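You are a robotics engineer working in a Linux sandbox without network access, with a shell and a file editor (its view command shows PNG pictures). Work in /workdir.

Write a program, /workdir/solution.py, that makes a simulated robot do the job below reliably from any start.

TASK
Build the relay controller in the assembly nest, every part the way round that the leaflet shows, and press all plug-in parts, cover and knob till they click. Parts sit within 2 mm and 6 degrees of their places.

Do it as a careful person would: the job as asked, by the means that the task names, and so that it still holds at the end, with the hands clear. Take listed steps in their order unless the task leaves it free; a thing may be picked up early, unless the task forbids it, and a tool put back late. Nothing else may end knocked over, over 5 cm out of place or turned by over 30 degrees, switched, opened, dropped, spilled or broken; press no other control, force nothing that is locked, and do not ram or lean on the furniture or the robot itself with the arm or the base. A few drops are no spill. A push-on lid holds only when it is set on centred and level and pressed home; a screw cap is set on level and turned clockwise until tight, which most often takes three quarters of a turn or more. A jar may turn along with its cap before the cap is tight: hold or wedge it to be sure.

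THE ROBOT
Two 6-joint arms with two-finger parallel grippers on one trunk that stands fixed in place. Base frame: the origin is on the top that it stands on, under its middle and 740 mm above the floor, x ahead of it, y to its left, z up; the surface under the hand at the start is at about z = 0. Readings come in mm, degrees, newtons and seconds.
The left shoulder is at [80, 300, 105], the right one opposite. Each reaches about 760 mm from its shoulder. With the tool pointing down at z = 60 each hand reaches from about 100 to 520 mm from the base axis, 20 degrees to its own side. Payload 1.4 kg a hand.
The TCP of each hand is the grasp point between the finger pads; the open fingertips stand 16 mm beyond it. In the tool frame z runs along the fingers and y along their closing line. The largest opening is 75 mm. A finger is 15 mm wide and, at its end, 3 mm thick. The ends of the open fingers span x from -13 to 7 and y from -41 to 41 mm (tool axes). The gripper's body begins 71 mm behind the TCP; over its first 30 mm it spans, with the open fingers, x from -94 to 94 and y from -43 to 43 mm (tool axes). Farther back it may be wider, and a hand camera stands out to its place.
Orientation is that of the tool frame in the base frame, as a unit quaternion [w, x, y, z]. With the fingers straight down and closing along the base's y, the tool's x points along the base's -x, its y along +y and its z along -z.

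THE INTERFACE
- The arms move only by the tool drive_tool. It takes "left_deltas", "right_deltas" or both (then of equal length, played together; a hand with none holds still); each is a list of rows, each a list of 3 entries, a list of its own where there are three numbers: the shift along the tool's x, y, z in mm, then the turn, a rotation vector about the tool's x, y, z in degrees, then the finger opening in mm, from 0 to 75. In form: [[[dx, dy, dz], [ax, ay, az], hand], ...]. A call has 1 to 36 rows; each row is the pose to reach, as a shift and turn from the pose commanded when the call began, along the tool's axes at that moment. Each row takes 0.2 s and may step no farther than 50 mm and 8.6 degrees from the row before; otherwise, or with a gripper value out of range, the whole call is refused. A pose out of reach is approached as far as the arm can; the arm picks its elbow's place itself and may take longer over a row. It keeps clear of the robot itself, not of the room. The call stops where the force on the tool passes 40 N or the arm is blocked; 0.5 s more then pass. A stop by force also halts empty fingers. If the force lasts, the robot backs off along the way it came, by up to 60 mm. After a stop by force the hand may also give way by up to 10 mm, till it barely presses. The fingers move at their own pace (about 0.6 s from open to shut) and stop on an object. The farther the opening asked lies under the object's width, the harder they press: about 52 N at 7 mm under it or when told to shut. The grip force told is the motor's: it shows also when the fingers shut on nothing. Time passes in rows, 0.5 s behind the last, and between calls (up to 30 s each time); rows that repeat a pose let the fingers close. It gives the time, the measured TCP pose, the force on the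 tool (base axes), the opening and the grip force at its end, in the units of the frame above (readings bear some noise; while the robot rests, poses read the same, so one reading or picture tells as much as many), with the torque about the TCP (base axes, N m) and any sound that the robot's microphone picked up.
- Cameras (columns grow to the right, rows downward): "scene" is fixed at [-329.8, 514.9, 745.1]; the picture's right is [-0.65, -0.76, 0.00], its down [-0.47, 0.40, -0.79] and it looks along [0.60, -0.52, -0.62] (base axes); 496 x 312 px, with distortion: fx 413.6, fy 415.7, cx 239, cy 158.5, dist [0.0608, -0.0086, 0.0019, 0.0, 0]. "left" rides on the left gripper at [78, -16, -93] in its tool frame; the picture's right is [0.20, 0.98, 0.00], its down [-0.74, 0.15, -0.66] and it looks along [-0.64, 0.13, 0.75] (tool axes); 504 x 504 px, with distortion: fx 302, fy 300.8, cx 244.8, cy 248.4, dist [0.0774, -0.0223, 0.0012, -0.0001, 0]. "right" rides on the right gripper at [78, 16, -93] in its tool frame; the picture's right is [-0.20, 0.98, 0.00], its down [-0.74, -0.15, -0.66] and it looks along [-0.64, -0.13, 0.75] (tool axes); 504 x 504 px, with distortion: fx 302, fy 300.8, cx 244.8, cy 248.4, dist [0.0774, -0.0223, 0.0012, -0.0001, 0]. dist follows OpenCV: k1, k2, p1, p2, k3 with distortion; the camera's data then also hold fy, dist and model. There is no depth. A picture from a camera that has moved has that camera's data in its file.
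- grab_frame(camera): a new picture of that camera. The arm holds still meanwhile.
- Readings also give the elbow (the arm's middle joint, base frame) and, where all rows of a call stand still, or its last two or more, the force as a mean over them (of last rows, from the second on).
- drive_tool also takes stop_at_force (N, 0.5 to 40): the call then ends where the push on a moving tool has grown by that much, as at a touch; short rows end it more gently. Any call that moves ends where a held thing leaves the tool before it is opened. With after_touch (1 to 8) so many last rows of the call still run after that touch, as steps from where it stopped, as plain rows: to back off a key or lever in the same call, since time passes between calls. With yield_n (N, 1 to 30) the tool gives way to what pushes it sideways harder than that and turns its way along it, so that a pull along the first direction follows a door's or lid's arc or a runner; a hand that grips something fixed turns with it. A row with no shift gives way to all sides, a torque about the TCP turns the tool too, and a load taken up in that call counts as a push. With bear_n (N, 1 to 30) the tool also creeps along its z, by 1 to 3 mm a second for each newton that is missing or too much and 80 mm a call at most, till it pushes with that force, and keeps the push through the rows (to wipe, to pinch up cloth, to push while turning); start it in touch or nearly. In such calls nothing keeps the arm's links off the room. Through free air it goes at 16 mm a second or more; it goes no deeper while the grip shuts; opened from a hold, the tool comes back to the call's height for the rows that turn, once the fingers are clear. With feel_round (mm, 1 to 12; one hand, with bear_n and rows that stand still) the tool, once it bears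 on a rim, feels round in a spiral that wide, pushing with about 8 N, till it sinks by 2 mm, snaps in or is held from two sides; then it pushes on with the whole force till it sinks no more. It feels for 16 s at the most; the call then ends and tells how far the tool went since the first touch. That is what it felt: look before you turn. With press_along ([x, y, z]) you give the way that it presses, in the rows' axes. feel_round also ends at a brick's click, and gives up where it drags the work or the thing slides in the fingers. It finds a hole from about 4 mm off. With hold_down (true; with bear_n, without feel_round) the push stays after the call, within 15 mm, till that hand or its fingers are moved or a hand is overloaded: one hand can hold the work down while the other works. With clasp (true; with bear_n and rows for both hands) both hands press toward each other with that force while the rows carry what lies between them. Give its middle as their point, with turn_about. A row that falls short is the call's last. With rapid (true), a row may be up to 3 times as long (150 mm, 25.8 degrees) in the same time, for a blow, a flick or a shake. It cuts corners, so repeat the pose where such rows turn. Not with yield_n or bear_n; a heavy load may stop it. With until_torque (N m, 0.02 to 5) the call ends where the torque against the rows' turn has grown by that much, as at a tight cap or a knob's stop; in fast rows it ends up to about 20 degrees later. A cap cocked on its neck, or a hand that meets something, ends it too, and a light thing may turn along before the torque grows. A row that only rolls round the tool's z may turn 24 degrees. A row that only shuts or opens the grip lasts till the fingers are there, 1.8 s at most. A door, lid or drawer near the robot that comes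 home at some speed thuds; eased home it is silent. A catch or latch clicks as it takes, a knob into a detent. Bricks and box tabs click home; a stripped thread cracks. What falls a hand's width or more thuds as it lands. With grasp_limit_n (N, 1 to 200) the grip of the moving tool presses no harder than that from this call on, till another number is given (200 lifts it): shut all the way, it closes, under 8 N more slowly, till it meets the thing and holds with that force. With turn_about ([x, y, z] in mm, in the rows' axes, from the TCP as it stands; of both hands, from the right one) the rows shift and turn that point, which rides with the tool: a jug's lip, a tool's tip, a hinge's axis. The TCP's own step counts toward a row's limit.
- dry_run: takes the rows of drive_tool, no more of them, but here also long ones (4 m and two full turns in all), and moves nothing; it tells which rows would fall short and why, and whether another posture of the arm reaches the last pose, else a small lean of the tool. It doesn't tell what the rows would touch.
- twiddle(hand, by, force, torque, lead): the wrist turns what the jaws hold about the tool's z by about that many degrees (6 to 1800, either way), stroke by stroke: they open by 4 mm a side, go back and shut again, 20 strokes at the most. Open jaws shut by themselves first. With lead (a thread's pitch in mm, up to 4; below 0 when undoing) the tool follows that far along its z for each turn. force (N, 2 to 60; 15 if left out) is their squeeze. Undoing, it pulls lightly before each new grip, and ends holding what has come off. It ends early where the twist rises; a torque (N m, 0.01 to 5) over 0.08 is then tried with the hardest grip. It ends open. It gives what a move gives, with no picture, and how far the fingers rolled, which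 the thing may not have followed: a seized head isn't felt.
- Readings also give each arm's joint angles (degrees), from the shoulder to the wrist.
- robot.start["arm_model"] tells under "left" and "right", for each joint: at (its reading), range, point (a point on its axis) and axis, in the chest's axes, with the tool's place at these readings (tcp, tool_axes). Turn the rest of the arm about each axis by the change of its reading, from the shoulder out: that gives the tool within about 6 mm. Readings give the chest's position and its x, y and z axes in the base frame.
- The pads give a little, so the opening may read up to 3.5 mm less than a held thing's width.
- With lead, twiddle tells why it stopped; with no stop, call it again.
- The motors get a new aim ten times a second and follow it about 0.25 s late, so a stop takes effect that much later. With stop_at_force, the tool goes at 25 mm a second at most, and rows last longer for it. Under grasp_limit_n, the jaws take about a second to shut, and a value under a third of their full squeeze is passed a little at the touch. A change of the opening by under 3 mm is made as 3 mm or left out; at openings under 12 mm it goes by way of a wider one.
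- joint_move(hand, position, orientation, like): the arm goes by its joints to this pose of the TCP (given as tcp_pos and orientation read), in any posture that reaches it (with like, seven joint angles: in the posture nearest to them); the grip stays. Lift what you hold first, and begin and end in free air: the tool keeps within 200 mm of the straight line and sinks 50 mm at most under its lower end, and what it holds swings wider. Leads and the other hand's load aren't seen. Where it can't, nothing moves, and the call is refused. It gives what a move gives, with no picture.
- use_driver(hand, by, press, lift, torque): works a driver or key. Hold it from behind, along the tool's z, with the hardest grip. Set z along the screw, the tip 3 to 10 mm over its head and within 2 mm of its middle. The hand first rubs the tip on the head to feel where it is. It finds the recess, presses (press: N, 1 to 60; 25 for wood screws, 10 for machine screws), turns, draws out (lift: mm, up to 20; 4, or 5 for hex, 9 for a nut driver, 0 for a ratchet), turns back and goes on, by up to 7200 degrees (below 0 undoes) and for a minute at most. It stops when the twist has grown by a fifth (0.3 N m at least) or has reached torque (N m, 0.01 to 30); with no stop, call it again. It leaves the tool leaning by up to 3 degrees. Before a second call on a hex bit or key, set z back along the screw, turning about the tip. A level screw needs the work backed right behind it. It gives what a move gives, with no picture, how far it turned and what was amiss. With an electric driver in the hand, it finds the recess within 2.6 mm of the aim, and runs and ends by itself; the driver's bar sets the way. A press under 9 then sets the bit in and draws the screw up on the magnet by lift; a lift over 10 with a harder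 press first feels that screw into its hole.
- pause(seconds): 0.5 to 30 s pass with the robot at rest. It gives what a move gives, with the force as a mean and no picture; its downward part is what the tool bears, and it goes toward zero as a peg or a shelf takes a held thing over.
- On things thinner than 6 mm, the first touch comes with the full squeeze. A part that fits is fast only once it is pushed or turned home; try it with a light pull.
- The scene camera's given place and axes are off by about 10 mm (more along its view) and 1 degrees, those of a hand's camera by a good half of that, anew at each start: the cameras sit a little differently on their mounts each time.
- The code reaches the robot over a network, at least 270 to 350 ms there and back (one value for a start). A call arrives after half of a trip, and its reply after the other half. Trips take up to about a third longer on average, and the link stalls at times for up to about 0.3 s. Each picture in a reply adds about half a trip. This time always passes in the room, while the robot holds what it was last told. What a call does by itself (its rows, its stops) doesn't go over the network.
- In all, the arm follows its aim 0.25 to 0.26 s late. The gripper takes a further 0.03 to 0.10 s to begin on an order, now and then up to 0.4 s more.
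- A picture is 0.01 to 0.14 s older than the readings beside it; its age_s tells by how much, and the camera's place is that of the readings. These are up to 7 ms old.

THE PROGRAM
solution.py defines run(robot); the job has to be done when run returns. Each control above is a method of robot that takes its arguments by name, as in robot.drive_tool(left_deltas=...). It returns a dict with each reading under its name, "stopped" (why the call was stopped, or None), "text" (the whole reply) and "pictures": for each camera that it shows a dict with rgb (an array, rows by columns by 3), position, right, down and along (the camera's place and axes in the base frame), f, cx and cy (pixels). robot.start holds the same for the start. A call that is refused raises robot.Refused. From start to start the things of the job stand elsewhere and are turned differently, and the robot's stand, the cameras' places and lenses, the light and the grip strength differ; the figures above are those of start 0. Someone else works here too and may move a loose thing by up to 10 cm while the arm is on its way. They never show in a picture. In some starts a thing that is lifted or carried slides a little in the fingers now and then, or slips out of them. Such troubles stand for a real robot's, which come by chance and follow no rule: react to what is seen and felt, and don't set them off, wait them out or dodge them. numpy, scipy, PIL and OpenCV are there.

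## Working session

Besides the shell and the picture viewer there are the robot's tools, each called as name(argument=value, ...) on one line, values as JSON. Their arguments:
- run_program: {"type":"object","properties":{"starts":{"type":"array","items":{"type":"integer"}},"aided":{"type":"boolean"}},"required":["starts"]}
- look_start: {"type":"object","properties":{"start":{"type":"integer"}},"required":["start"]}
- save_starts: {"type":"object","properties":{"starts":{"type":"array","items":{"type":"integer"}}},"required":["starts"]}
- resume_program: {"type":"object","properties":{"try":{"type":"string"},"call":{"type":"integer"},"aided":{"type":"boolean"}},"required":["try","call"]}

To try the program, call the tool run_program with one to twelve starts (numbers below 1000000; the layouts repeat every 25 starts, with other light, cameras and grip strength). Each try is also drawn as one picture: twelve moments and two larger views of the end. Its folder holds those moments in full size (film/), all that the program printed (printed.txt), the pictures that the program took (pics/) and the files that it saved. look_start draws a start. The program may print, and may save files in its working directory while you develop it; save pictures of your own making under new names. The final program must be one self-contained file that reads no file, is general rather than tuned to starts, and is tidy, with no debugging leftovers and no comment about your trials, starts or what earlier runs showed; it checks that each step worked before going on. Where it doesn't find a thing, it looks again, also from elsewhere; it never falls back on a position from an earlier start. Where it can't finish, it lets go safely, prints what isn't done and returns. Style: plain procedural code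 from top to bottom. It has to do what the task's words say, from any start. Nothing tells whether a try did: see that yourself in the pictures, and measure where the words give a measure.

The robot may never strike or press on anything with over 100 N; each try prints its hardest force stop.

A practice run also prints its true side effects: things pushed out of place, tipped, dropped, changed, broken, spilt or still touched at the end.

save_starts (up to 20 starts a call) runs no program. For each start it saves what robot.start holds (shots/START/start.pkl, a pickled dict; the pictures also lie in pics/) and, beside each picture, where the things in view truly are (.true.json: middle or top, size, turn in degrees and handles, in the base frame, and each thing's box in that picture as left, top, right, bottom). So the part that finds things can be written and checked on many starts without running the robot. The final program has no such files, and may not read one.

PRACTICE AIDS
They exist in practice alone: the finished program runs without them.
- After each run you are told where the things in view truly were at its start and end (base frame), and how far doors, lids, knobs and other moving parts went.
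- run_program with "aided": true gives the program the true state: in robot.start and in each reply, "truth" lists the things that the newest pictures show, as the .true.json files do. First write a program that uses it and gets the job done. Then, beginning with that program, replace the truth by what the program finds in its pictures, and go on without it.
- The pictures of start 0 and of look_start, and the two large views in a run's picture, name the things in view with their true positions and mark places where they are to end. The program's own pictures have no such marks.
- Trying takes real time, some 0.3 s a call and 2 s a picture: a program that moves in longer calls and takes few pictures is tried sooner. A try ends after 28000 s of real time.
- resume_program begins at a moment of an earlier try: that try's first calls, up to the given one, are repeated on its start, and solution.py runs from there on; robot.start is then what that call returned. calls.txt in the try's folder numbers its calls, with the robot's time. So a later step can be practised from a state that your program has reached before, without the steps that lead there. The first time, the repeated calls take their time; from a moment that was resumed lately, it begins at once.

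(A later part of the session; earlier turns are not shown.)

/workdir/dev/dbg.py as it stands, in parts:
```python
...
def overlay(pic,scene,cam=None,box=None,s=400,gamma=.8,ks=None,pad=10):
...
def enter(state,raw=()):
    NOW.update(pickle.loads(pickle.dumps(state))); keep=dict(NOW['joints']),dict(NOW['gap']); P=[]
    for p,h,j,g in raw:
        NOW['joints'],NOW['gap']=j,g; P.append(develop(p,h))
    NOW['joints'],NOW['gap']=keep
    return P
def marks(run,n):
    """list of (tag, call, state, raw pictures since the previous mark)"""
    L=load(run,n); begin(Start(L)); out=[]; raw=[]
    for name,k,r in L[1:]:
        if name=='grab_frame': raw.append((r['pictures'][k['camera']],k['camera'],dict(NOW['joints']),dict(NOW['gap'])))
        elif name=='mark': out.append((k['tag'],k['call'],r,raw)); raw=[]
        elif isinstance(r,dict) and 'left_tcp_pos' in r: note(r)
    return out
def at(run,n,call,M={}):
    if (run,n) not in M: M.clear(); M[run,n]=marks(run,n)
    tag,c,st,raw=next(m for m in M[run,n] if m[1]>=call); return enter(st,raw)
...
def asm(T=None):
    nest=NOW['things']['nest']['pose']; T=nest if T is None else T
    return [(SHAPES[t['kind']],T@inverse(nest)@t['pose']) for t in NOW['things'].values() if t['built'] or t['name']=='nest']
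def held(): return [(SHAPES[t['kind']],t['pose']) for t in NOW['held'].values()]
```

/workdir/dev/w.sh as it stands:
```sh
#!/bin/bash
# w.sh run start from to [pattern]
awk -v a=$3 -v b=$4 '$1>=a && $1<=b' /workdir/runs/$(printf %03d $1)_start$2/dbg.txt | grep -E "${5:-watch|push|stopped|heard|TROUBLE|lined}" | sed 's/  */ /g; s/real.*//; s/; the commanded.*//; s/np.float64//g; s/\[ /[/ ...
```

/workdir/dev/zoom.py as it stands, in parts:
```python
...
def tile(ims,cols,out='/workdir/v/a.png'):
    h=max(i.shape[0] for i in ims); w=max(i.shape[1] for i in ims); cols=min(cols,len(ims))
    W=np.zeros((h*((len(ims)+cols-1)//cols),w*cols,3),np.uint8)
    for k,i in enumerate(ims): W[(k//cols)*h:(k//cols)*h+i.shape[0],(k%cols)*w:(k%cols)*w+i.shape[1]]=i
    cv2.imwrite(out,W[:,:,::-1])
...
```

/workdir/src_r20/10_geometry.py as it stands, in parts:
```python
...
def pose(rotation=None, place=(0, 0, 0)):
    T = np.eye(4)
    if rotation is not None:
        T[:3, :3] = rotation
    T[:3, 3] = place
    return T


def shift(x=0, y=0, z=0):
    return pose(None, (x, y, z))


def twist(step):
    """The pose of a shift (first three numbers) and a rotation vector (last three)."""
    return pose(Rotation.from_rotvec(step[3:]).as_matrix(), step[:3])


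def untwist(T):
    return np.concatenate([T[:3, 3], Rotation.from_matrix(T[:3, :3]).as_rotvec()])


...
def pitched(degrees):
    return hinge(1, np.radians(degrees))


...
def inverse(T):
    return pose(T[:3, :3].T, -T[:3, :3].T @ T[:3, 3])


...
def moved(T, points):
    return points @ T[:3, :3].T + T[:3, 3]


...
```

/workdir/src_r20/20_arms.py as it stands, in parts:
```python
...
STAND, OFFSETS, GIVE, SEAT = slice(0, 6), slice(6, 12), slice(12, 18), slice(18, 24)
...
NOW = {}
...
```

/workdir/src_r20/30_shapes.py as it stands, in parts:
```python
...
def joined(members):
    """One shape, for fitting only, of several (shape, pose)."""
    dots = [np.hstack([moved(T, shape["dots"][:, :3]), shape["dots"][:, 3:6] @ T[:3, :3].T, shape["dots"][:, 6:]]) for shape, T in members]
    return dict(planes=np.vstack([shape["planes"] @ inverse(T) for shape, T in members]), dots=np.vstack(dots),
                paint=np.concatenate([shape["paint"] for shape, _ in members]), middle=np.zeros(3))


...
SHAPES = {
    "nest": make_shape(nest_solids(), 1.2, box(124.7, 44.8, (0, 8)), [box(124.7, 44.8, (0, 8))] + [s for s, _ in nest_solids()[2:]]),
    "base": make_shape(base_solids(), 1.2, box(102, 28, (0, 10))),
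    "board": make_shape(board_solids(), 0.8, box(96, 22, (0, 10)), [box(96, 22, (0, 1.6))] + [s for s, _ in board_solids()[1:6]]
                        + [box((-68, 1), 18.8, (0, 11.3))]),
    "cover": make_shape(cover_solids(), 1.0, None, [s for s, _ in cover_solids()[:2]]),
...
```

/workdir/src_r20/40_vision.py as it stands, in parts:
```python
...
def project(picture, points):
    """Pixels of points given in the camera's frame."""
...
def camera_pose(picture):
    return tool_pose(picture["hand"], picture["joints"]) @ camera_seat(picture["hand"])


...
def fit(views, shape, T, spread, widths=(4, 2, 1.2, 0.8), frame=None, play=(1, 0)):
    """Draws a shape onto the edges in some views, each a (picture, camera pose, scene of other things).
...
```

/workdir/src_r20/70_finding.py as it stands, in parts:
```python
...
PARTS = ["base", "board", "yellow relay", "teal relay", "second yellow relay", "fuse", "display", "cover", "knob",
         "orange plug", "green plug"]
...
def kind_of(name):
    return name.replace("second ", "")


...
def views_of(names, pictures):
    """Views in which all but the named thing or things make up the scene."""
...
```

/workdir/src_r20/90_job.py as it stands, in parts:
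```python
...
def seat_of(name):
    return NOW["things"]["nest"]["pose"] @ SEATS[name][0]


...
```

```bash
cd /workdir; cat src/40_vision.py | sed -n 1,214p; cat runs/014_start1/dbg.txt | cut -c1-600 | head -20;  cat runs/015_start1/dbg.txt | cut -c1-600 | head
```

```text
# ---------------------------------------------------------------- seeing
# A picture is the robot's dict with a few more entries. A scene is a list of (shape, pose).

def project(picture, points):
    """Pixels of points given in the camera's frame."""
    depth = np.maximum(points[..., 2], 1)
    x, y = points[..., 0] / depth, points[..., 1] / depth
    k1, k2, p1, p2 = picture["dist"][:4]
    r = np.minimum(x * x + y * y, 2.0)
    gain = 1 + k1 * r + k2 * r * r
    return np.stack([picture["f"] * (x * gain + 2 * p1 * x * y + p2 * (r + 2 * x * x)) + picture["cx"],
                     picture["fy"] * (y * gain + p1 * (r + 2 * y * y) + 2 * p2 * x * y) + picture["cy"]], -1)


def rays(picture, pixels):
    """Directions in the camera's frame, with z = 1, of some pixels."""
    lens = np.array([[picture["f"], 0, picture["cx"]], [0, picture["fy"], picture["cy"]], [0, 0, 1]])
    flat = cv2.undistortPoints(np.array(pixels, float).reshape(-1, 1, 2), lens, np.array(picture["dist"], float))[:, 0]
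    return np.column_stack([flat, np.ones(len(flat))])


def camera_pose(picture):
    return tool_pose(picture["hand"], picture["joints"]) @ camera_seat(picture["hand"])


def cast(scene, directions):
    """Depth, paint, face normal and scene index of what rays meet; the scene is in the camera's frame."""
    count = len(directions)
    nearness, paint = np.full(count, 1e-6, np.float32), np.zeros(count, int)
    normal, owner = np.zeros((count, 3)), np.full(count, -1)
    columns = directions.T.astype(np.float32)
    for index, (shape, T) in enumerate(scene):
        planes = shape["planes"] @ inverse(T)
        scaled = (planes[..., :3] / -planes[..., 3:]).astype(np.float32)
        front, solids = planes[..., 3] > 0, np.arange(len(planes))[:, None]
        sides = []
        for side, filler in ((front, 9), (~front & planes[..., :3].any(2), -9)):
            order = np.argsort(~side, 1, "stable")[:, :max(1, side.sum(1).max())]
            rows = np.where(side[solids, order, None], scaled[solids, order], np.float32([0, 0, filler]))
            sides.append((order, (rows.reshape(-1, 3) @ columns).reshape(*order.shape, count)))
        enter = sides[0][1].min(1)
        enter[(enter < sides[1][1].max(1)) | (enter > 1)] = 0
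        hit = np.flatnonzero(enter.max(0) > nearness)
        solid = enter[:, hit].argmax(0)
        nearness[hit], owner[hit], paint[hit] = enter[solid, hit], index, shape["paint"][solid]
        normal[hit] = planes[solid, sides[0][0][solid, sides[0][1][solid, :, hit].argmin(1)], :3]
    return 1 / nearness, paint, normal, owner


def overlapping(picture, scene, pixels):
    """Those members of a scene in the camera's frame that may show among some pixels."""
    low, high = pixels.min(0) - 6, pixels.max(0) + 6
    kept = []
    for shape, T in scene:
        corners = moved(T, shape["corners"])
        outline = project(picture, corners)
        if corners[:, 2].max() > 0 and (corners[:, 2].min() < 10 or (outline.max(0) > low).all() and (outline.min(0) < high).all()):
            kept.append((shape, T))
    return kept


def edge_samples(picture, shape, T, others):
    """Points on those edges of a shape that should show, with the change of colour across each."""
    dots = shape["dots"]
    points, tangents = moved(T, dots[:, :3]), dots[:, 3:6] @ T[:3, :3].T
    pixels = project(picture, points)
    along = project(picture, points + 0.1 * tangents) - pixels
    scale = np.linalg.norm(along, axis=1) * 10
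    run = np.cumsum(scale * np.linalg.norm(np.diff(dots[:, :3], axis=0, prepend=0), axis=1).clip(0, 3))
    spaced = np.diff(run // max(2.5, run[-1] / 2500), prepend=-1) > 0
    inside = (points[:, 2] > 20) & (pixels > 4).all(1) & (pixels < np.array(picture["rgb"].shape[1::-1]) - 5).all(1)
    index = np.flatnonzero(inside & spaced & (dots[:, 6] * scale > 0.9))
    index = index[~picture["covered"][pixels[index, 1].astype(int), pixels[index, 0].astype(int)]]
    if len(index) < 6:
        return None
    scene = [(shape, T)] + overlapping(picture, others, pixels[index])
    index = index[cast(scene, points[index] / points[index, 2:])[0] > points[index, 2] - 0.25]
    if len(index) < 6:
        return None
    across = unit(along[index])[:, ::-1] * (-1, 1)
    sight, aside = points[index] / points[index, 2:], np.column_stack([across, np.zeros(len(index))]) / picture["f"]
    (depth_a, paint_a, normal_a, owner_a), (depth_b, paint_b, normal_b, owner_b) = (cast(scene, sight + s * aside) for s in (-0.4, 0.4))
    coloured = paint_a != paint_b
    folded = ((normal_a * normal_b).sum(1) < 0.85) | (np.abs(depth_a - depth_b) > 2.5)
    width = np.where(coloured, 1.4, 3.0)[:, None]
    alone = (cast(scene, sight - width * aside)[1] == paint_a) & (cast(scene, sight + width * aside)[1] == paint_b)
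    keep = (coloured | folded) & alone & ((owner_a == 0) | (owner_b == 0))
    if keep.sum() < 6:
        return None
    return dict(points=dots[index[keep], :3], pixels=pixels[index[keep]], across=across[keep], coloured=coloured[keep],
                change=unit(PALETTE[paint_b] - PALETTE[paint_a])[keep])


def find_edges(picture, samples, reach):
    """Adds to each sample the offsets and strengths of the best edges within reach pixels across it."""
    offsets = np.arange(-reach - 1, reach + 1.01, 0.5)
    line = samples["pixels"][:, None] + samples["across"][:, None] * offsets[:, None]
    along = samples["across"][:, None, ::-1] * (1, -1)
    profile = sum(cv2.remap(picture["colour"], (line + k * along).astype(np.float32), None, cv2.INTER_CUBIC,
                            borderMode=cv2.BORDER_REPLICATE) for k in (-1, 0, 1)) / 3
    slope = (profile[:, 3:] + profile[:, 2:-1] - profile[:, 1:-2] - profile[:, :-3]) / 2
    offsets = (offsets[3:] + offsets[:-3]) / 2
    score = np.where(samples["coloured"][:, None], (slope * samples["change"][:, None]).sum(2), np.linalg.norm(slope, axis=2))
    middle = score[:, 1:-1]
    peaks = np.where((middle > score[:, :-2]) & (middle >= score[:, 2:]) & (middle > 2), middle, 0)
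    best, row = np.argsort(-peaks, 1)[:, :4], np.arange(len(peaks))[:, None]
    a, b, c = score[row, best], score[row, best + 1], score[row, best + 2]
    samples["offsets"] = offsets[best + 1] + 0.5 * np.clip(0.5 * (a - c) / np.minimum(a - 2 * b + c, -1e-6), -0.5, 0.5)
    strength = peaks[row, best]
    samples["strength"] = strength / (strength.max(1, keepdims=True) + 1e-6) * strength / (strength + 8)


def match_edges(samples, expected, width):
    """For each sample, the offset of the edge that it most likely belongs to, and how sure that is."""
    weights = samples["strength"] * np.exp(-0.5 * ((samples["offsets"] - expected[:, None]) / width) ** 2)
    total = weights.sum(1)
    return (weights * samples["offsets"]).sum(1) / (total + 1e-12), total / (total + 0.1)


def edge_equations(samples, slopes, step, width):
    target, weight = match_edges(samples, slopes @ step, width)
    weight = weight * np.where(samples["coloured"], 1, 0.5) / (4 * max(width, 0.6) ** 2)
    return slopes.T @ (slopes * weight[:, None]), slopes.T @ (weight * target)


def fit(views, shape, T, spread, widths=(4, 2, 1.2, 0.8), frame=None, play=(1, 0)):
    """Draws a shape onto the edges in some views, each a (picture, camera pose, scene of other things).

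    spread tells how far T may be off, in mm and degrees along the axes of frame. play tells how many mm each of
    several views may be off by itself: in any direction, and along its line of sight.
    Gives the pose, the share of the edges that were found, and what each view tells.
    """
    frame = pose(None, moved(T, shape["middle"])) if frame is None else frame
    local = inverse(frame) @ T
    stiffness = np.diag(1 / variances(spread))
    sights = [np.append(unit((inverse(frame) @ camera)[:3, 3]), (0, 0, 0)) * play[1] for _, camera, _ in views]
    plays = [np.diag(variances([play[0]] * 3 + [0.3] * 3)) * (len(views) > 1) + np.outer(sight, sight) for sight in sights]
    state, offsets = np.zeros(6), np.zeros((len(views), 6))
    for width in widths:
        terms = []
        for k, (picture, camera, others) in enumerate(views):
            back = inverse(camera)
            carrier = back @ frame @ twist(state) @ twist(offsets[k])
            samples = edge_samples(picture, shape, carrier @ local, [(s, back @ P) for s, P in others])
            if samples is not None:
                find_edges(picture, samples, int(2.5 * width + 1))
                points = moved(local, samples["points"])
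                seen = moved(carrier, points)
                pull = np.column_stack([samples["across"], -(samples["across"] * seen[:, :2]).sum(1) / seen[:, 2]])
                pull = pull * picture["f"] / seen[:, 2:] @ carrier[:3, :3]
                terms.append(dict(picture=picture, view=k, seen=carrier, samples=samples, step=np.zeros(6), before=offsets[k].copy(),
                                  slopes=np.hstack([pull, np.cross(points, pull)])))
        if not terms:
            return T, 0.0, []
        for narrow in np.linspace(width, 0.55 * width, 5):
            for term in terms:
                term["matrix"], term["vector"] = edge_equations(term["samples"], term["slopes"], term["step"], narrow)
                soften = np.linalg.inv(np.eye(6) + term["matrix"] @ plays[term["view"]])
                term["firm"], term["pull"] = soften @ term["matrix"], soften @ (term["vector"] + term["matrix"] @ term["before"])
            step = np.linalg.solve(stiffness + sum(t["firm"] for t in terms), sum(t["pull"] for t in terms) - stiffness @ state)
            for term in terms:
                offsets[term["view"]] = plays[term["view"]] @ (term["pull"] - term["firm"] @ step)
                term["step"] = step + offsets[term["view"]] - term["before"]
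        state = untwist(twist(state) @ twist(step))
    sightings = []
    for term in terms:
        found = match_edges(term["samples"], term["slopes"] @ term["step"], 0.6)[1][term["samples"]["coloured"]]
        sightings.append(dict({key: term[key] for key in ("view", "seen", "matrix", "vector")}, local=local, found=found.sum(),
                              sought=len(found) + 3, hand=term["picture"]["hand"], joints=term["picture"]["joints"]))
    return frame @ twist(state) @ local, sum(s["found"] for s in sightings) / sum(s["sought"] for s in sightings), sightings


# Ranges of hue (degrees), saturation and brightness of each paint, once the colours are balanced on the mat.
TINTS = {"mat": (152, 190, 0.115, 0.4, 65, 235), "pale": (-99, 399, -1, 0.13, 95, 999), "dark": (-99, 399, -1, 2, -99, 92),
         "yellow": (39, 62, 0.3, 2, 70, 999), "orange": (11, 38, 0.35, 2, 50, 999), "red": (-14, 10, 0.4, 2, 50, 999),
         "teal": (175, 192, 0.41, 2, 55, 999), "green": (115, 155, 0.37, 2, 40, 999), "pcb": (154, 174, 0.38, 2, 40, 220),
         "blue": (196, 226, 0.36, 2, 52, 999), "pink": (-45, -6, 0.1, 0.4, 110, 999), "grey": (190, 270, -1, 0.4, -99, 160)}


def tint_table():
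    """For 64 levels of red, green and blue: the odds, from 0 to 255, of each paint."""
    levels = np.arange(64, dtype=np.float32) * 5 + 2.5
    hue, saturation, value = cv2.cvtColor(np.array(np.meshgrid(levels, levels, levels, indexing="ij")).reshape(3, 1, -1).T.copy(),
                                          cv2.COLOR_RGB2HSV)[:, 0].T
    odds = np.ones((len(hue), len(PAINTS)))
    for paint, ranges in TINTS.items():
        for k, (level, soft) in enumerate([((hue + 60) % 360 - 60, 6), (saturation, 0.07), (value, 40)]):
            odds[:, PAINTS.index(paint)] *= np.clip(np.minimum(level - ranges[2 * k], ranges[2 * k + 1] - level) / soft + 0.5, 0, 1)
    odds[:, PAINTS.index("dark")] *= 1 - 0.7 * odds[:, 3:9].max(1)
    odds[:, PAINTS.index("grey")] = odds[:, [PAINTS.index("grey"), PAINTS.index("dark")]].max(1)
    odds[:, PAINTS.index("hole")] = odds[:, PAINTS.index("dark")]
    odds[:, PAINTS.index("steel")] = odds[:, PAINTS.index("digits")] = np.maximum(1 - odds[:, 3:11].max(1) - 0.7 * odds[:, 0], 0)
    return (odds * 255).astype(np.uint8)


TINT_TABLE = tint_table()


def outline_mask(picture, placed, grow=0):
    """The pixels covered by some (bulk, pose in the world)."""
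    mask = np.zeros(picture["rgb"].shape[:2], np.uint8)
    back = inverse(camera_pose(picture))
    for bulk, T in placed:
        x, y, z = (back @ T @ bulk["middle"])[:3]
        for cloud in bulk["clouds"] if max(abs(x), abs(y)) - z < 1.5 * bulk["radius"] else []:
            points = moved(back @ T, cloud)
            if points[:, 2].min() < 40:
                points = np.vstack([(points[::3, None] + (points - points[::3, None]) * part).reshape(-1, 3) for part in (0.25, 0.5, 0.75, 1)])
            points = points[(points[:, 2] > 15) & (np.abs(points[:, :2]).max(1) < 3 * points[:, 2])]
            if len(points):
                cv2.fillConvexPoly(mask, cv2.convexHull(project(picture, points).round().astype(np.int32)), 1)
    return cv2.dilate(mask, np.ones((2 * grow + 1, 2 * grow + 1), np.uint8)) > 0


  95   187    held q 0.86 [ 0.  -0.  -0.  -0.1 -0.  -0.1]
  95   187 off 0.6656546679310491 [-0.48  0.11 10.97  0.2   0.26  0.31]
  97   189    held q 0.84 [ 0.1 -0.  -0.1 -0.   0.1 -0.1]
  97   189 off 0.6821581976509147 [ 0.27 -0.25  6.44 -0.14  0.17 -0.15]
  98   204 stopped in row 3 (left hand): it sank and bears again, or is held from two sides; the commanded pose is now the measured one t: 204.2
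left_tcp_pos: [304.6, 191.7, 52.6]
left_orientation: [0.169, 0.68, 0.693, -0.169]
left_contact_force: [1.3, 0.4, 0.4]
left_mean force: [-1.92, 2.2, 11.44]
left_ft_torque: [0.03, 0.08, -0.01]
left_finger_gap: 28.1
left_grip_force: 37.2
left_joint angles: [16.0, -3.7, 0.0, 124.7, 50.5, 63.7, -70.9]
left_elbow: [62.9, 299.1, 368.1]
right_tcp_pos: [212.8, -370.8, 198.4]
right_orientation: [0.17, 0.214, 0.961, -0.035]
right_contact_force: [0.3, 0.0, 0.5]
right_mean force: [0.15, -0.07, 0.16]
right_ft_torque: [0.01, 0.02, 0.03]
right_finger_gap: 41.2
  96   189 ramp 1 moved [ 0.06 -0.28  0.16 -0.17 -0.01  0.04] lead [ 0.08 -0.3  -0.47  0.73  0.15 -0.02]
  97   190 ramp 1 moved [ 0.1  -0.22 -0.07  0.45  0.22 -0.03] lead [ 0.13 -0.22 -0.25  0.43  0.08  0.16]
  98   191 ramp 1 moved [-0.01 -0.03 -0.01  0.09 -0.08  0.07] lead [ 0.29 -0.34 -0.08  0.49  0.3   0.24]
  99   192 ramp 1 moved [ 0.23 -0.15  0.28  0.02  0.12  0.02] lead [ 0.21 -0.34 -0.22  0.62  0.33  0.37]
 100   194 ramp 1 moved [ 0.01 -0.22  0.    0.16  0.1   0.02] lead [ 0.34 -0.27 -0.07  0.61  0.38  0.51]
 101   195 ramp 1 moved [ 0.59 -0.25  0.2   0.25  0.57  0.5 ] lead [-0.1  -0.17 -0.12  0.51 -0.03  0.15]
 102   196 ramp 1 moved [ 0.03 -0.05  0.13  0.08 -0.07 -0.09] lead [ 0.03 -0.27 -0.1   0.58  0.19  0.39]
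 103   197 ramp 1 moved [ 0.12 -0.31  0.27 -0.08  0.23  0.71] lead [ 0.06 -0.11 -0.22  0.81  0.11 -0.17]
 104   198 ramp 1 moved [ 0.02  0.05 -0.05  0.25  0.09 -0.2 ] lead [ 0.18 -0.31 -0.03  0.71  0.17  0.18]
 105   199 ramp 1 moved [ 0.1  -0.18  0.11  0.32  0.02 -0.03] lead [ 0.23 -0.28  0.01  0.54  0.31  0.36]
```

```bash
cd /workdir; grep -h "stopped" runs/01[6-8]*/dbg.txt | sed 's/^ *[0-9]* *[0-9]* *//; s/row [0-9]*//; s/; the commanded.*//; s/[0-9.]\+/N/g; s/left\|right//g' | sort | uniq -c | sort -rn | head -20; ls exp; grep -n "feel_round" -r src_ctx6 exp | head
```

```text
     17 stopped: stopped in  ( hand): it sank and bears again, or is held from two sides
     16 stopped: stopped in  ( hand): the force on the tool passed its limit at N N (the readings are from after the stop)
     14 TROUBLE the  arm was stopped on its way: None
      6 stopped: stopped in  ( hand): the arm was blocked (hand on something outside)
      2 stopped: stopped in  ( hand): the held thing  the tool
      2 stopped: stopped in  ( hand): the arm was blocked
      2 raise Trouble(f"the {hand} arm was stopped on its way: {stopped}")
      2 <run_path>NTrouble: the  arm was stopped on its way: None
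      1 TROUBLE the  arm was stopped on its way: stopped in  ( hand): the held thing  the tool
drag.py
feel.py
fine.py
first.py
full.py
looks.py
survey.py
exp/feel.py:12:    st=send({hand:[NOW['command'][hand]]*3},bear_n=25,feel_round=3,press_along=down.tolist())
```

```bash
cd /workdir; dev/w.sh 20 101 420 576 'watch|push|stopped|heard|TROUBLE|lined' | sed 's/watch .*misfit/w/; s/## lined.*/--/' | cut -d' ' -f2,4- | tr '\n' ' ' | fold -w 4000
```

```text
433 w [1. -2.6 18. -0.4 0.8 1. ] 436 w [2.7 -2. 14.3 1. 0.4 -1.1] 437 -- 440 w [-0.4 1.4 6.5 0.8 -0.3 1.3] 441 push 22 [1.0, -1.8, 25.4] 442 push 28 [-0.2, -0.1, 28.6] 443 push 32 [0.5, -1.0, 34.2] 446 w [-0.4 1.7 6.4 1.6 -0.2 1.3] 449 w [-0.2 0.4 6.4 1.5 -0.4 0.6] 450 -- 453 w [0.3 1.2 6.3 0.5 -0.5 1.3] 454 push 22 [0.0, -1.4, 25.8] 455 push 28 [1.5, -1.6, 29.2] 456 push 32 [-0.1, -0.4, 32.9] 459 w [0.3 1.2 6. 1.5 -0.5 0.9] 462 w [-0.6 0.1 6.2 1.6 -0.2 0.8] 463 -- 466 w [-0.3 -0.1 6. 0.4 -0.2 0. ] 467 push 22 [1.0, -0.8, 24.4] 468 push 28 [0.5, -1.6, 29.2] 469 push 32 [0.9, -2.4, 33.0] 472 w [-0.6 -0.3 6. 1.4 0.5 -0.4] 475 w [-0.1 0.1 6.9 1.8 0.3 -0.1] 478 -- 481 w [-0.4 0.4 6.1 0.4 -0.3 0.4] 482 push 22 [1.4, -1.0, 26.9] 483 push 28 [0.8, -2.0, 30.7] 484 push 32 [0.2, -1.1, 32.5] 487 w [-0.3 0.8 5.8 1.9 0.1 0.4] 490 w [-0.1 0.8 5.7 2.3 -0. 0.6] 496 -- 499 w [0.4 0.4 5.6 0.3 -0.5 0.3] 500 push 22 [1.6, -2.7, 27.1] 501 push 28 [-0.2, -0.5, 29.6] 502 push 32 [1.8, -2.9, 32.9] 505 w [0.3 0.5 5.5 1. -0.4 0.1] 508 w [0.4 0.3 6.3 1.2 -0.7 0.3] 509 -- 512 w [0.4 -0.1 5.6 0.4 -0.4 0.2] 513 push 22 [0.0, -0.2, 23.9] 514 push 28 [0.5, -1.6, 30.2] 515 push 32 [-0.1, -1.0, 31.0] 518 w [0.6 0.3 5.4 1.2 0. -0.1] 521 w [0.8 0.2 5.6 1.2 -0.2 0.2] 526 -- 529 w [2.1 0.6 4.6 0.1 -0.4 -0. ] 530 push 22 [4.1, -2.1, 26.4] 531 push 28 [3.6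, -1.9, 28.6] 532 push 32 [1.8, -2.2, 31.2] 535 w [1.6 -1.4 4.6 -0.7 0.2 -0.3] 538 w [-2.2 -0.2 9.6 -1.2 2.8 0.1] 542 -- 545 w [-2.3 0.4 9.2 1.2 -1.4 0.6] 546 push 22 [-0.4, -0.9, 23.9] 547 push 28 [0.3, -1.8, 29.0] 548 push 32 [0.0, -0.6, 31.8] 551 w [-0.2 -0.7 4. 1.3 -0.9 0.1] 552 push 22 [0.3, -0.8, 24.5] 553 push 28 [0.9, -2.3, 29.5] 554 push 32 [-1.2, -1.5, 32.0] 557 w [2.2 -0.5 4.4 1.7 -7.2 0.5] 560 w [2.2 -0.4 4.7 2.1 -7.4 0.8] 567 -- 570 w [2.8 -0.7 4.1 0.9 -1.2 0.6] 571 push 22 [-0.5, -0.3, 24.4] 572 push 28 [0.0, -0.8, 26.7] 573 heard snap 573 push 32 [0.8, -2.1, 30.4] 
```

```bash
cd /workdir; dev/w.sh 20 101 505 515 'anchor|watch|held'; cd dev; python - <<'P'
from dbg import *
P=at(20,101,509)
P=P[-2:]
ims=[]
for p in P:
    sc=held()+asm()
    s=moved(inverse(camera_pose(p)),seat_of('fuse')[:3,3]); c=project(p,s).astype(int)
    b=[c[0]-70,c[1]-70,c[0]+70,c[1]+70]
    ims.append(overlay(p,sc,box=b,s=900))
tile(ims,2)
P
```

```text
 505 797 held q 0.81 [-0.2 0. -0.4 0. 0.1 0.1]
 505 797 anchor left q 0.50 146 [-0.34 0.42 -0.17]
 505 797 anchor left q 0.45 164 [-0.01 -0.78 -0.01]
 505 797 anchor right q 0.50 158 [0.11 0.04 0.12]
 505 797 anchor right q 0.28 61 [-0.81 -1.08 -0.23]
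 505 797 watch [(0.8), (0.48)] fix [0.71 -0.59 -0.75] misfit [0.3 0.5 5.5 1. -0.4 0.1]
 508 800 held q 0.81 [1. 0.5 -1.1 -0.1 -0. 0. ]
 508 800 anchor left q 0.51 147 [-0.46 0.4 1.3 ]
 508 800 anchor left q 0.46 167 [-0.01 -0.87 -0.01]
 508 800 anchor right q 0.50 154 [0.14 -0.03 0.19]
 508 800 anchor right q 0.26 56 [-0.59 -1.18 -0.19]
 508 800 watch [(0.82), (0.41)] fix [1.1 0.09 -1.03] misfit [0.4 0.3 6.3 1.2 -0.7 0.3]
 512 804 held q 0.80 [0.5 0.1 -0.6 0.1 0. -0.1]
 512 804 anchor left q 0.51 148 [1.42 0.93 -0.77]
 512 804 anchor left q 0.45 173 [-0.05 -0.68 -0.04]
 512 804 anchor right q 0.48 149 [-0.02 0.02 -0.3 ]
 512 804 anchor right q 0.30 67 [-1.01 -0.59 0.12]
 512 804 watch [(0.81), (0.48)] fix [-0.15 -0.74 0.14] misfit [0.4 -0.1 5.6 0.4 -0.4 0.2]
```

View /workdir/v/a.png

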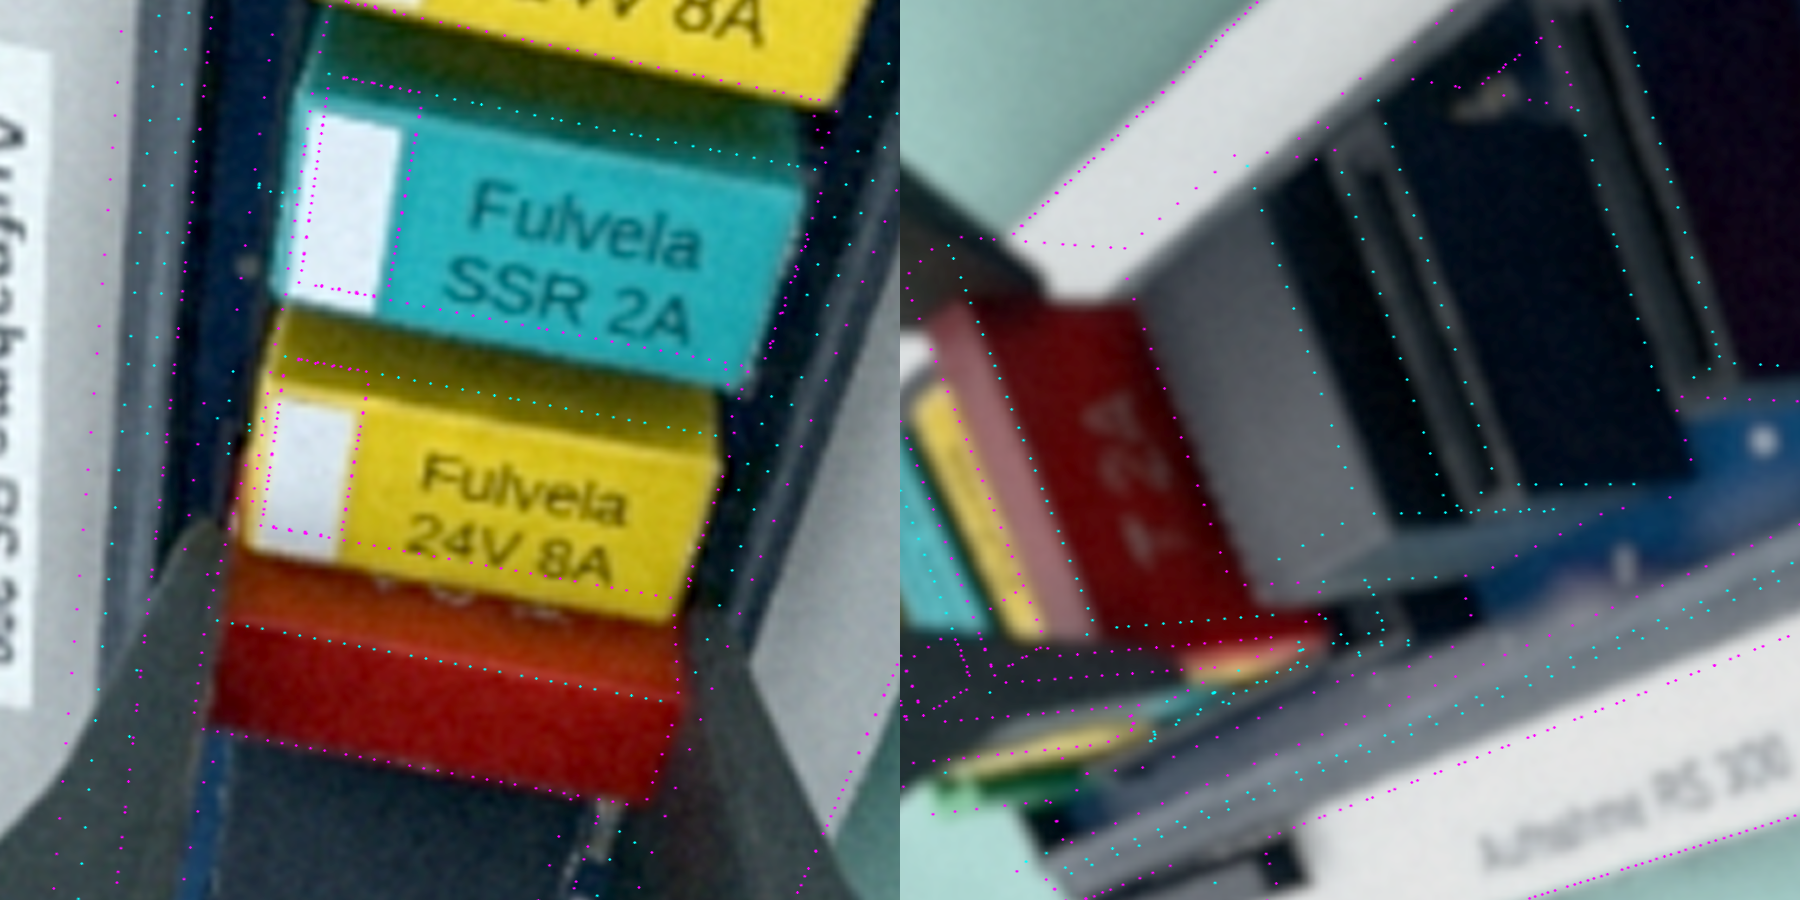

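```bash
cd /workdir; ls runs/020_start101 runs/020_start101/film | head -30; cd dev; cat > t_sit.py <<'P'
from dbg import *
import sys
def sit(run,n,tags):
    M=marks(run,n)
    for i,(tag,c,st,raw) in enumerate(M):
        if tag in tags and M[i-1][0].startswith('held'):
            P=enter(st,raw)[-2:]
            nest=NOW['things']['nest']['pose']; out=[]
            for p in P:
                res={}
                for names in (['nest'],['base'],[k for k in PARTS[1:] if NOW['things'].get(k,{}).get('built')]):
                    if not names: continue
                    shape=joined([(SHAPES[kind_of(e)],inverse(nest)@NOW['things'][e]['pose']) for e in names])
                    T0=res.get('nest',nest)
                    best=max((fit(views_of(names,[p]),shape,T0@shift(dx,0,0),(2.5,2.5,1.5,.5,.5,.7) if names==['nest'] else (2,2,.3,.1,.1,.7),(5,3,1.8,1.2,.8),pose(None,nest[:3,3])) for dx in ((0,) if names==['nest'] else (-2,0,2))),key=lambda r:r[1])
                    res[names[0]]=best[0]
                    if names!=['nest']: out.append('%s q%.2f %s'%(names[0],best[1],np.round(untwist(inverse(res['nest'])@best[0])[[0,1,5]]*[1,1,57],1)))
                    else: out.append('| %s nest q%.2f'%(p['hand'][0],best[1]))
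            print(n,tag[6:],*out)
for n in sys.argv[2:]: sit(int(sys.argv[1]),int(n),['lined yellow relay','lined fuse','lined display'])
P
python t_sit.py 20 101 111 115 120 122
```

```text
runs/020_start101:
calls.txt
dbg.txt
film
film.png
log.pkl
pics
printed.txt
solution.py

runs/020_start101/film:
00_0s.png
01_58s.png
02_93s.png
03_152s.png
04_219s.png
05_306s.png
06_432s.png
07_605s.png
08_798s.png
09_989s.png
10_1156s.png
11_1301s.png
101 yellow relay | l nest q0.87 base q0.70 [-0.3 -0.3  0.1] board q0.67 [-0.6 -0.2  0.1] | r nest q0.75 base q0.77 [-0.9  0.7  0. ] board q0.61 [-1.  -0.5 -0.2]
101 fuse | l nest q0.89 base q0.80 [1.7 0.9 0.2] board q0.53 [-1.2 -0.8 -1.1] | r nest q0.85 base q0.60 [-3.2  1.4  0.1] board q0.51 [-3.6  0.9  0.3]
101 display | r nest q0.80 base q0.78 [-2.5  1.3  0. ] board q0.56 [-2.5  0.6  0.1] | l nest q0.85 base q0.78 [-2.1  1.9  0.2] board q0.63 [-2.   1.6 -0. ]
101 display | r nest q0.80 base q0.67 [-2.1  1.3 -0. ] board q0.49 [-1.6  0.8 -0. ] | l nest q0.68 base q0.72 [-1.6  0.6  0. ] board q0.60 [-1.8 -0.3  0.5]
111 yellow relay | l nest q0.84 base q0.75 [ 0.6 -0.7 -0. ] board q0.58 [ 0.6 -0.9 -0.1] | r nest q0.85 base q0.76 [ 0.3 -0.2 -0. ] board q0.69 [ 0.6 -0.6  0. ]
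111 fuse | l nest q0.88 base q0.82 [ 1.6  0.7 -0.1] board q0.67 [ 0.4  0.9 -0. ] | r nest q0.88 base q0.65 [ 0.4  0.6 -0. ] board q0.64 [ 0.1  1.3 -0.2]
111 display | r nest q0.85 base q0.82 [ 0.2  0.7 -0. ] board q0.68 [0.3 0.9 0. ] | l nest q0.82 base q0.72 [0.7 1.2 0.1] board q0.74 [ 0.2  0.5 -0. ]
115 yellow relay | l nest q0.85 base q0.72 [-3.8 -0.  -0. ] board q0.63 [-0.9 -0.5 -0. ] | r nest q0.78 base q0.78 [ 0.1  0.7 -0.1] board q0.71 [-0.6  0.3 -0.2]
115 fuse | l nest q0.89 base q0.81 [ 2.  1. -0.] board q0.71 [ 0.6  0.7 -0.1] | r nest q0.78 base q0.82 [ 0.7  2.6 -0.1] board q0.71 [0.4 2.1 0. ]
115 display | l nest q0.88 base q0.82 [ 2.5  0.8 -0.1] board q0.56 [0.5 0.3 0.1] | r nest q0.78 base q0.85 [-0.8  2.4 -0.1] board q0.70 [ 0.4  1.8 -0.4]
120 yellow relay | r nest q0.00 base q0.66 [-1.4  0.1  0.1] board q0.55 [-0.2 -0.1 -0. ] | l nest q0.82 base q0.79 [ 0.6 -0.2 -0.1] board q0.77 [ 0.1 -0.6 -0.1]
120 fuse | r nest q0.88 base q0.84 [-1.8 -0.1 -0.1] board q0.49 [-0.3 -0.   0.1] | l nest q0.82 base q0.83 [-0.7  1.  -0. ] board q0.76 [-1.   1.3 -0.1]
120 display | l nest q0.87 base q0.82 [2.4 0.1 0.1] board q0.59 [-0.8  0.   0.1] | r nest q0.82 base q0.73 [-2.6  0.4  0.2] board q0.73 [-2.   0.1  0.2]
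122 yellow relay | l nest q0.88 base q0.74 [ 0.4  0.2 -0.1] board q0.64 [-0.1 -0.8  0.1] | r nest q0.00 base q0.71 [ 0.1  1.  -0.1] board q0.74 [ 0.2 -0.1 -0.1]
122 fuse | l nest q0.88 base q0.83 [ 2.6  0.6 -0. ] board q0.68 [ 0.2 -0.2  0.2] | r nest q0.79 base q0.70 [-0.6  1.3  0.1] board q0.65 [-0.2  0.2  0.3]
122 display | r nest q0.80 base q0.77 [ 3.9  0.6 -0. ] board q0.62 [-0.4 -0.4  0.5] | l nest q0.84 base q0.77 [1.3 1.3 0.1] board q0.78 [0.3 0.1 0.2]
```

```bash
cd /workdir/dev; python - <<'P'
from dbg import *
P=at(20,101,596)
P=P[-2:]
ims=[]
nest=NOW['things']['nest']['pose']
for p in P:
    T,q,_=fit(views_of(['nest'],[p]),SHAPES['nest'],nest,(2.5,2.5,1.5,.5,.5,.7),(5,3,1.8,1.2,.8))
    print(q,untwist(inverse(nest)@T))
    ims.append(overlay(p,asm(T)+held(),s=1000,gamma=.6))
tile(ims,2)
P
```

```text
0.8014201265303548 [ 2.34 -0.34  0.2   0.01  0.01 -0.  ]
0.8487907022309058 [ 0.69 -2.41  1.39 -0.    0.    0.  ]
```

View /workdir/v/a.png

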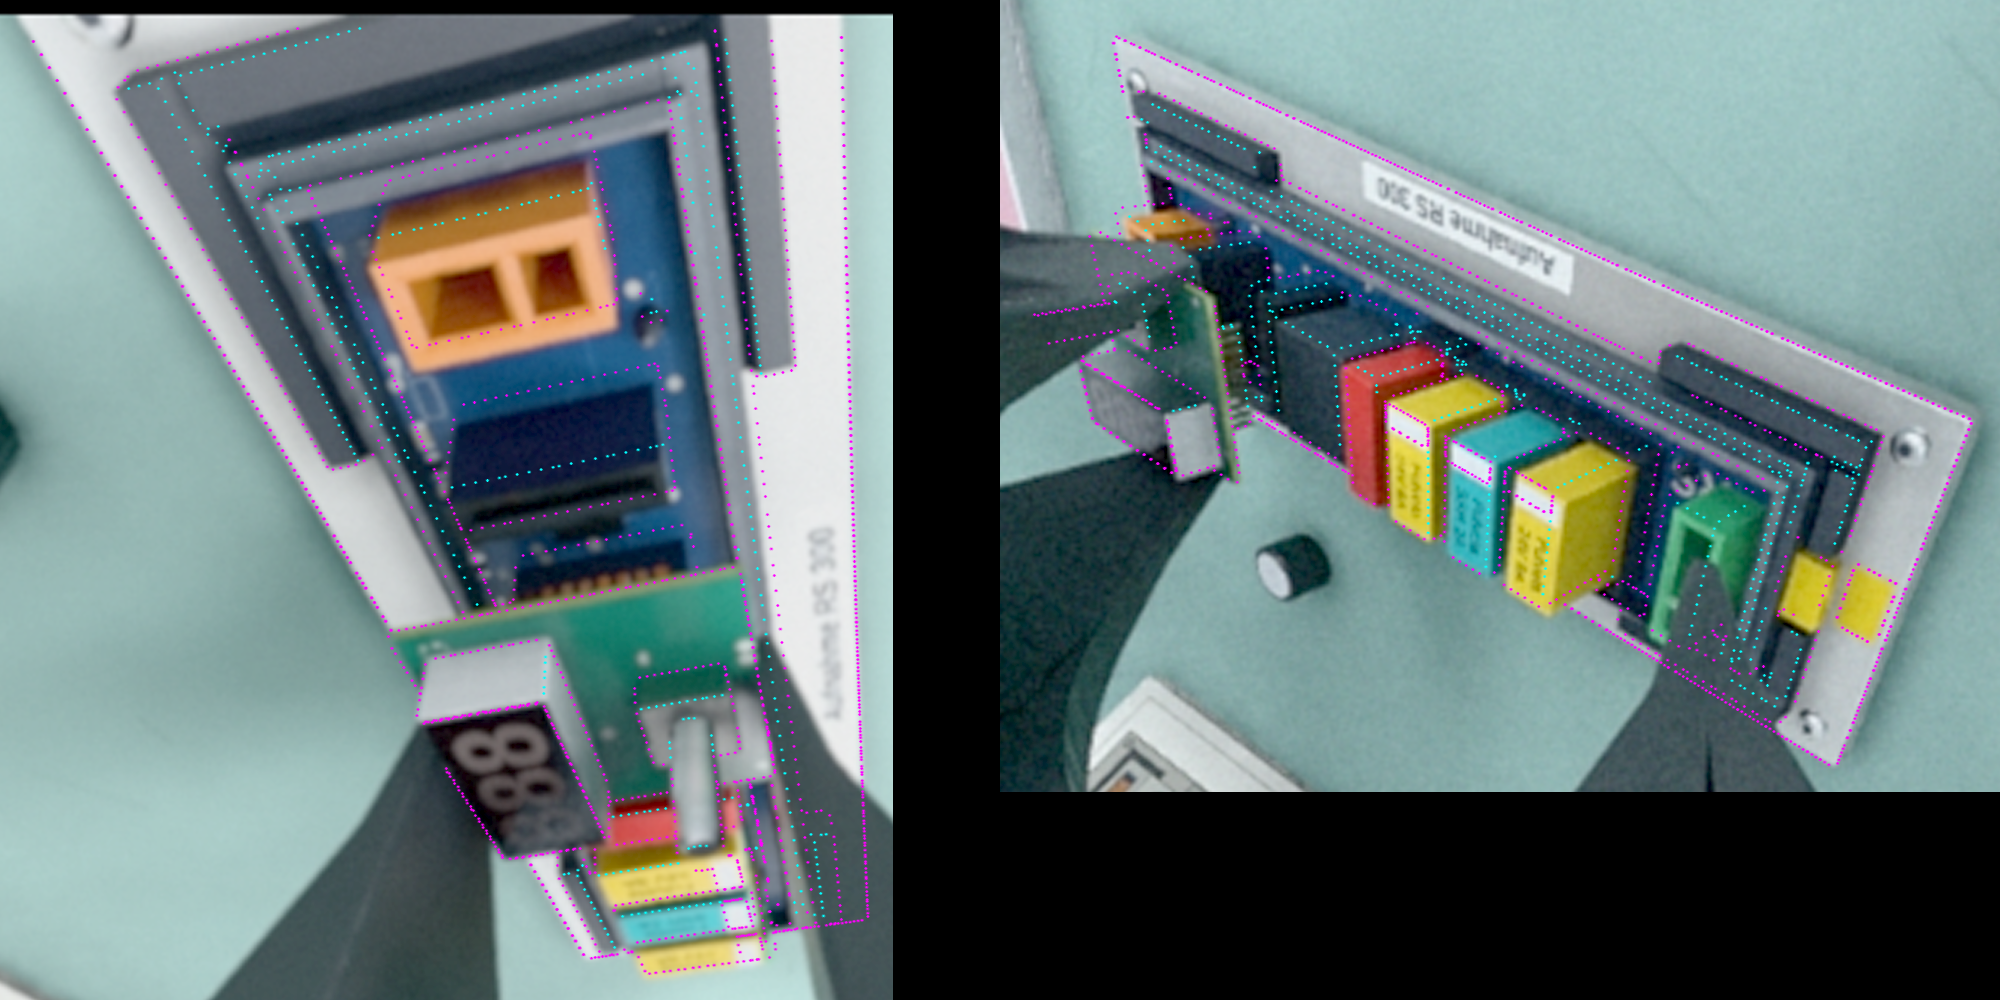

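```bash
cd /workdir/dev; cat > t_sit.py <<'P'
from dbg import *
import sys
def sit(run,n,tags):
    M=marks(run,n)
    for i,(tag,c,st,raw) in enumerate(M):
        if tag in tags and M[i-1][0].startswith('held'):
            P=enter(st,raw)[-2:]
            nest=NOW['things']['nest']['pose']; out=[]
            views=[]
            for p in P:
                T,q,_=fit(views_of(['nest'],[p]),SHAPES['nest'],nest,(2.5,2.5,1.5,.5,.5,.7),(5,3,1.8,1.2,.8))
                L=NOW['learnt'][p['hand']]; L[STAND]=untwist(nest@inverse(T)@twist(L[STAND])); out.append('%.2f'%q)
            for names in (['base'],[k for k in PARTS[1:] if NOW['things'].get(k,{}).get('built')]):
                if not names: continue
                shape=joined([(SHAPES[kind_of(e)],inverse(nest)@NOW['things'][e]['pose']) for e in names])
                best=max((fit(views_of(names,P),shape,nest@shift(0,0,abs(a)*1.7)@pitched(a),(1,1,2,1.5,1.5,.5),(5,3,1.8,1.2,.8),nest@shift(z=14),play=(.2,1)) for a in (-1.5,0,1.5)),key=lambda r:r[1])
                out.append('%s q%.2f %s'%(names[0],best[1],np.round(untwist(inverse(nest@shift(z=14))@best[0]@shift(z=14))*[1,1,1,57,57,57],1)))
            print(n,c,tag[6:],*out)
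for n in sys.argv[2:]: sit(int(sys.argv[1]),int(n),['lined board','lined yellow relay','lined teal relay','lined fuse','lined display','lined cover'])
P
python t_sit.py 20 101 111 115 120 122; cd ..; dev/w.sh 20 101 60 104
```

```text
101 95 board 0.89 0.77 base q0.78 [-0.1  0.   0.9  0.9 -0.   0.1]
101 145 yellow relay 0.87 0.75 base q0.76 [-0.4 -0.3  1.   0.1  0.1  0.1] board q0.65 [-0.6 -0.3 -0.2  0.   0.4  0.1]
101 191 teal relay 0.85 0.83 base q0.68 [-1.3  1.3  0.9 -0.3 -0.3  0.3] board q0.59 [-2.2  1.6  0.2  0.3 -0.1  0.7]
101 437 fuse 0.89 0.85 base q0.74 [-1.5  0.9  1.  -0.1  0.   0.1] board q0.52 [-2.3  0.5  0.8  0.9  0.8  0.4]
101 607 display 0.80 0.85 base q0.69 [-2.2  1.5  0.6  0.2 -0.1  0.1] board q0.55 [-2.2  1.   0.3  0.5 -0.2  0. ]
101 655 display 0.80 0.68 base q0.63 [-0.6  1.5  0.4  1.3  0.3 -0.2] board q0.53 [-1.5  0.7  0.6  0.3 -0.1  0.2]
101 736 cover 0.87 0.74 base q0.83 [-1.9  0.5  2.2 -0.2  0.1  0.3] board q0.53 [-1.4  1.   6.6 -1.1 -0.4 -0.1]
111 74 board 0.88 0.80 base q0.82 [ 0.1 -0.1  0.6  0.3  0.1 -0. ]
111 122 yellow relay 0.84 0.85 base q0.76 [ 0.6 -0.6  0.9  0.   0.2 -0. ] board q0.65 [ 0.7 -0.6  0.3  0.7  0.1  0. ]
111 199 teal relay 0.87 0.86 base q0.78 [0.6 0.2 0.9 0.  0.1 0. ] board q0.64 [0.7 0.2 0.2 0.3 0.  0.2]
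111 338 fuse 0.88 0.88 base q0.74 [ 0.1  0.7  0.7  0.2 -0.1  0. ] board q0.67 [ 0.1  1.   0.2 -0.1  0.1 -0. ]
111 367 display 0.85 0.82 base q0.70 [-0.   0.6  0.7  0.8 -0.1 -0. ] board q0.72 [ 0.3  0.8  0.2  0.6 -0.7 -0.1]
111 396 cover 0.87 0.81 base q0.82 [-1.3  0.7  0.3 -0.3 -1.   0.1] board q0.00 [-0.4  0.   2.5 -0.  -1.5  0. ]
115 111 board 0.89 0.81 base q0.81 [1.3 0.2 0.2 0.2 0.3 0.1]
115 226 yellow relay 0.85 0.78 base q0.74 [-0.1 -0.   1.1 -0.3 -0.  -0.1] board q0.68 [-0.6 -0.3  0.3  0.3  0.  -0. ]
115 308 teal relay 0.88 0.86 base q0.79 [ 0.4  0.8  1.3 -0.2  0.1 -0. ] board q0.68 [ 0.5  0.4  0.5 -0.2 -0.  -0.1]
115 414 fuse 0.89 0.78 base q0.82 [ 0.8  0.9  1.5 -0.2  0.  -0.1] board q0.71 [ 0.7  0.8  0.6 -0.3  0.  -0.1]
115 463 display 0.88 0.78 base q0.85 [-0.2  0.6  1.6 -0.2  0.2  0. ] board q0.68 [ 0.5  0.6  0.5 -0.   0.3 -0. ]
115 498 cover 0.61 0.78 base q0.80 [ 0.8  0.7  1.4 -0.4  0.  -0.1] board q0.48 [ 0.5  0.9  5.8 -0.7  0.1 -0. ]
120 114 board 0.88 0.78 base q0.78 [ 0.1 -0.4  1.2  0.3 -0.1 -0.1]
120 194 yellow relay 0.00 0.82 base q0.78 [-0.2 -0.3  0.7  0.1  0.2  0. ] board q0.68 [-0.2 -0.3  0.   0.   0.1 -0.1]
120 251 teal relay 0.82 0.84 base q0.78 [-0.3  0.1  1.   0.2  0.1  0. ] board q0.65 [-0.1  0.2  0.2  0.3 -0.   0. ]
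120 368 fuse 0.88 0.82 base q0.85 [-0.6 -0.1  1.1  0.  -0.1 -0.1] board q0.67 [-1.2  0.3 -0.   0.1  0.2 -0. ]
120 453 display 0.87 0.82 base q0.75 [-0.2  0.   1.1  0.1 -0.4 -0. ] board q0.69 [-1.3  0.1  0.8  0.5  0.5  0.2]
120 493 cover 0.87 0.86 base q0.73 [-1.6 -0.4  2.2  0.6 -0.9 -0.4] board q0.58 [-0.7 -0.1  0.6  0.2 -0.4 -0.1]
122 84 board 0.88 0.74 base q0.81 [ 1.5  0.2  0.7  1.2  0.1 -0.2]
122 161 yellow relay 0.88 0.45 base q0.76 [ 0.1  0.   1.1 -0.1  0.  -0.1] board q0.67 [ 0.3 -0.5 -0.   0.3  0.1  0.1]
122 202 teal relay 0.89 0.83 base q0.74 [ 0.4  0.1  0.6 -0.2  0.3 -0. ] board q0.63 [-0.1 -0.7  0.   0.4 -0.1  0.2]
122 306 fuse 0.88 0.79 base q0.72 [ 0.8  0.7  0.7 -0.4  0.3  0.1] board q0.68 [ 0.1 -0.1  0.4  0.1 -0.1  0.2]
122 335 display 0.80 0.84 base q0.71 [ 0.5  0.7  0.9  0.5 -0.1  0. ] board q0.70 [ 0.1 -0.3  0.7  0.5 -0.6  0.2]
122 383 cover 0.82 0.75 base q0.81 [-0.2 -0.5  2.  -0.4 -0.4 -0.1] board q0.65 [ 0.3  0.2  0.2 -0.1 -0.1 -0. ]
 63 121 watch [(0.83), (0.83)] fix [0.09 0.06 -0.88] misfit [0.4 0.1 19.1 -0.4 0.1 -0.3]
 66 126 ## lined base 
 69 127 watch [(0.74), (0.8)] fix [-0.2 -0.61 -0.56] misfit [0.5 -0.1 0.5 -0.5 -0.2 0.1]
 70 130 push 8 [1.5, -0.7, 12.1]
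 73 132 watch [(0.76), (0.73)] fix [-0.62 -0.45 -0.89] misfit [0.5 -0.3 0.3 -0.4 -0.2 0.1]
 90 171 watch [(0.83), (0.73)] fix [0.5 -0.78 -1.39] misfit [-1.2 -2. 15.5 0.6 0.6 0.1]
 93 173 watch [(0.8), (0.7)] fix [0.37 -0.75 -1.07] misfit [0.7 -0.7 18.3 -0.6 -0.2 -0.5]
 95 177 ## lined board 
 98 179 watch [(0.7), (0.53)] fix [0.12 -0.63 -0.37] misfit [-0.6 0.2 0.2 -1.1 -0.2 0.1]
 99 183 push 8 [0.3, -3.0, 9.8]
 102 184 watch [(0.7), (0.41)] fix [-0.36 -0.58 -0.42] misfit [-1. 0.1 -0.3 -0.5 0.2 -0.1]
```

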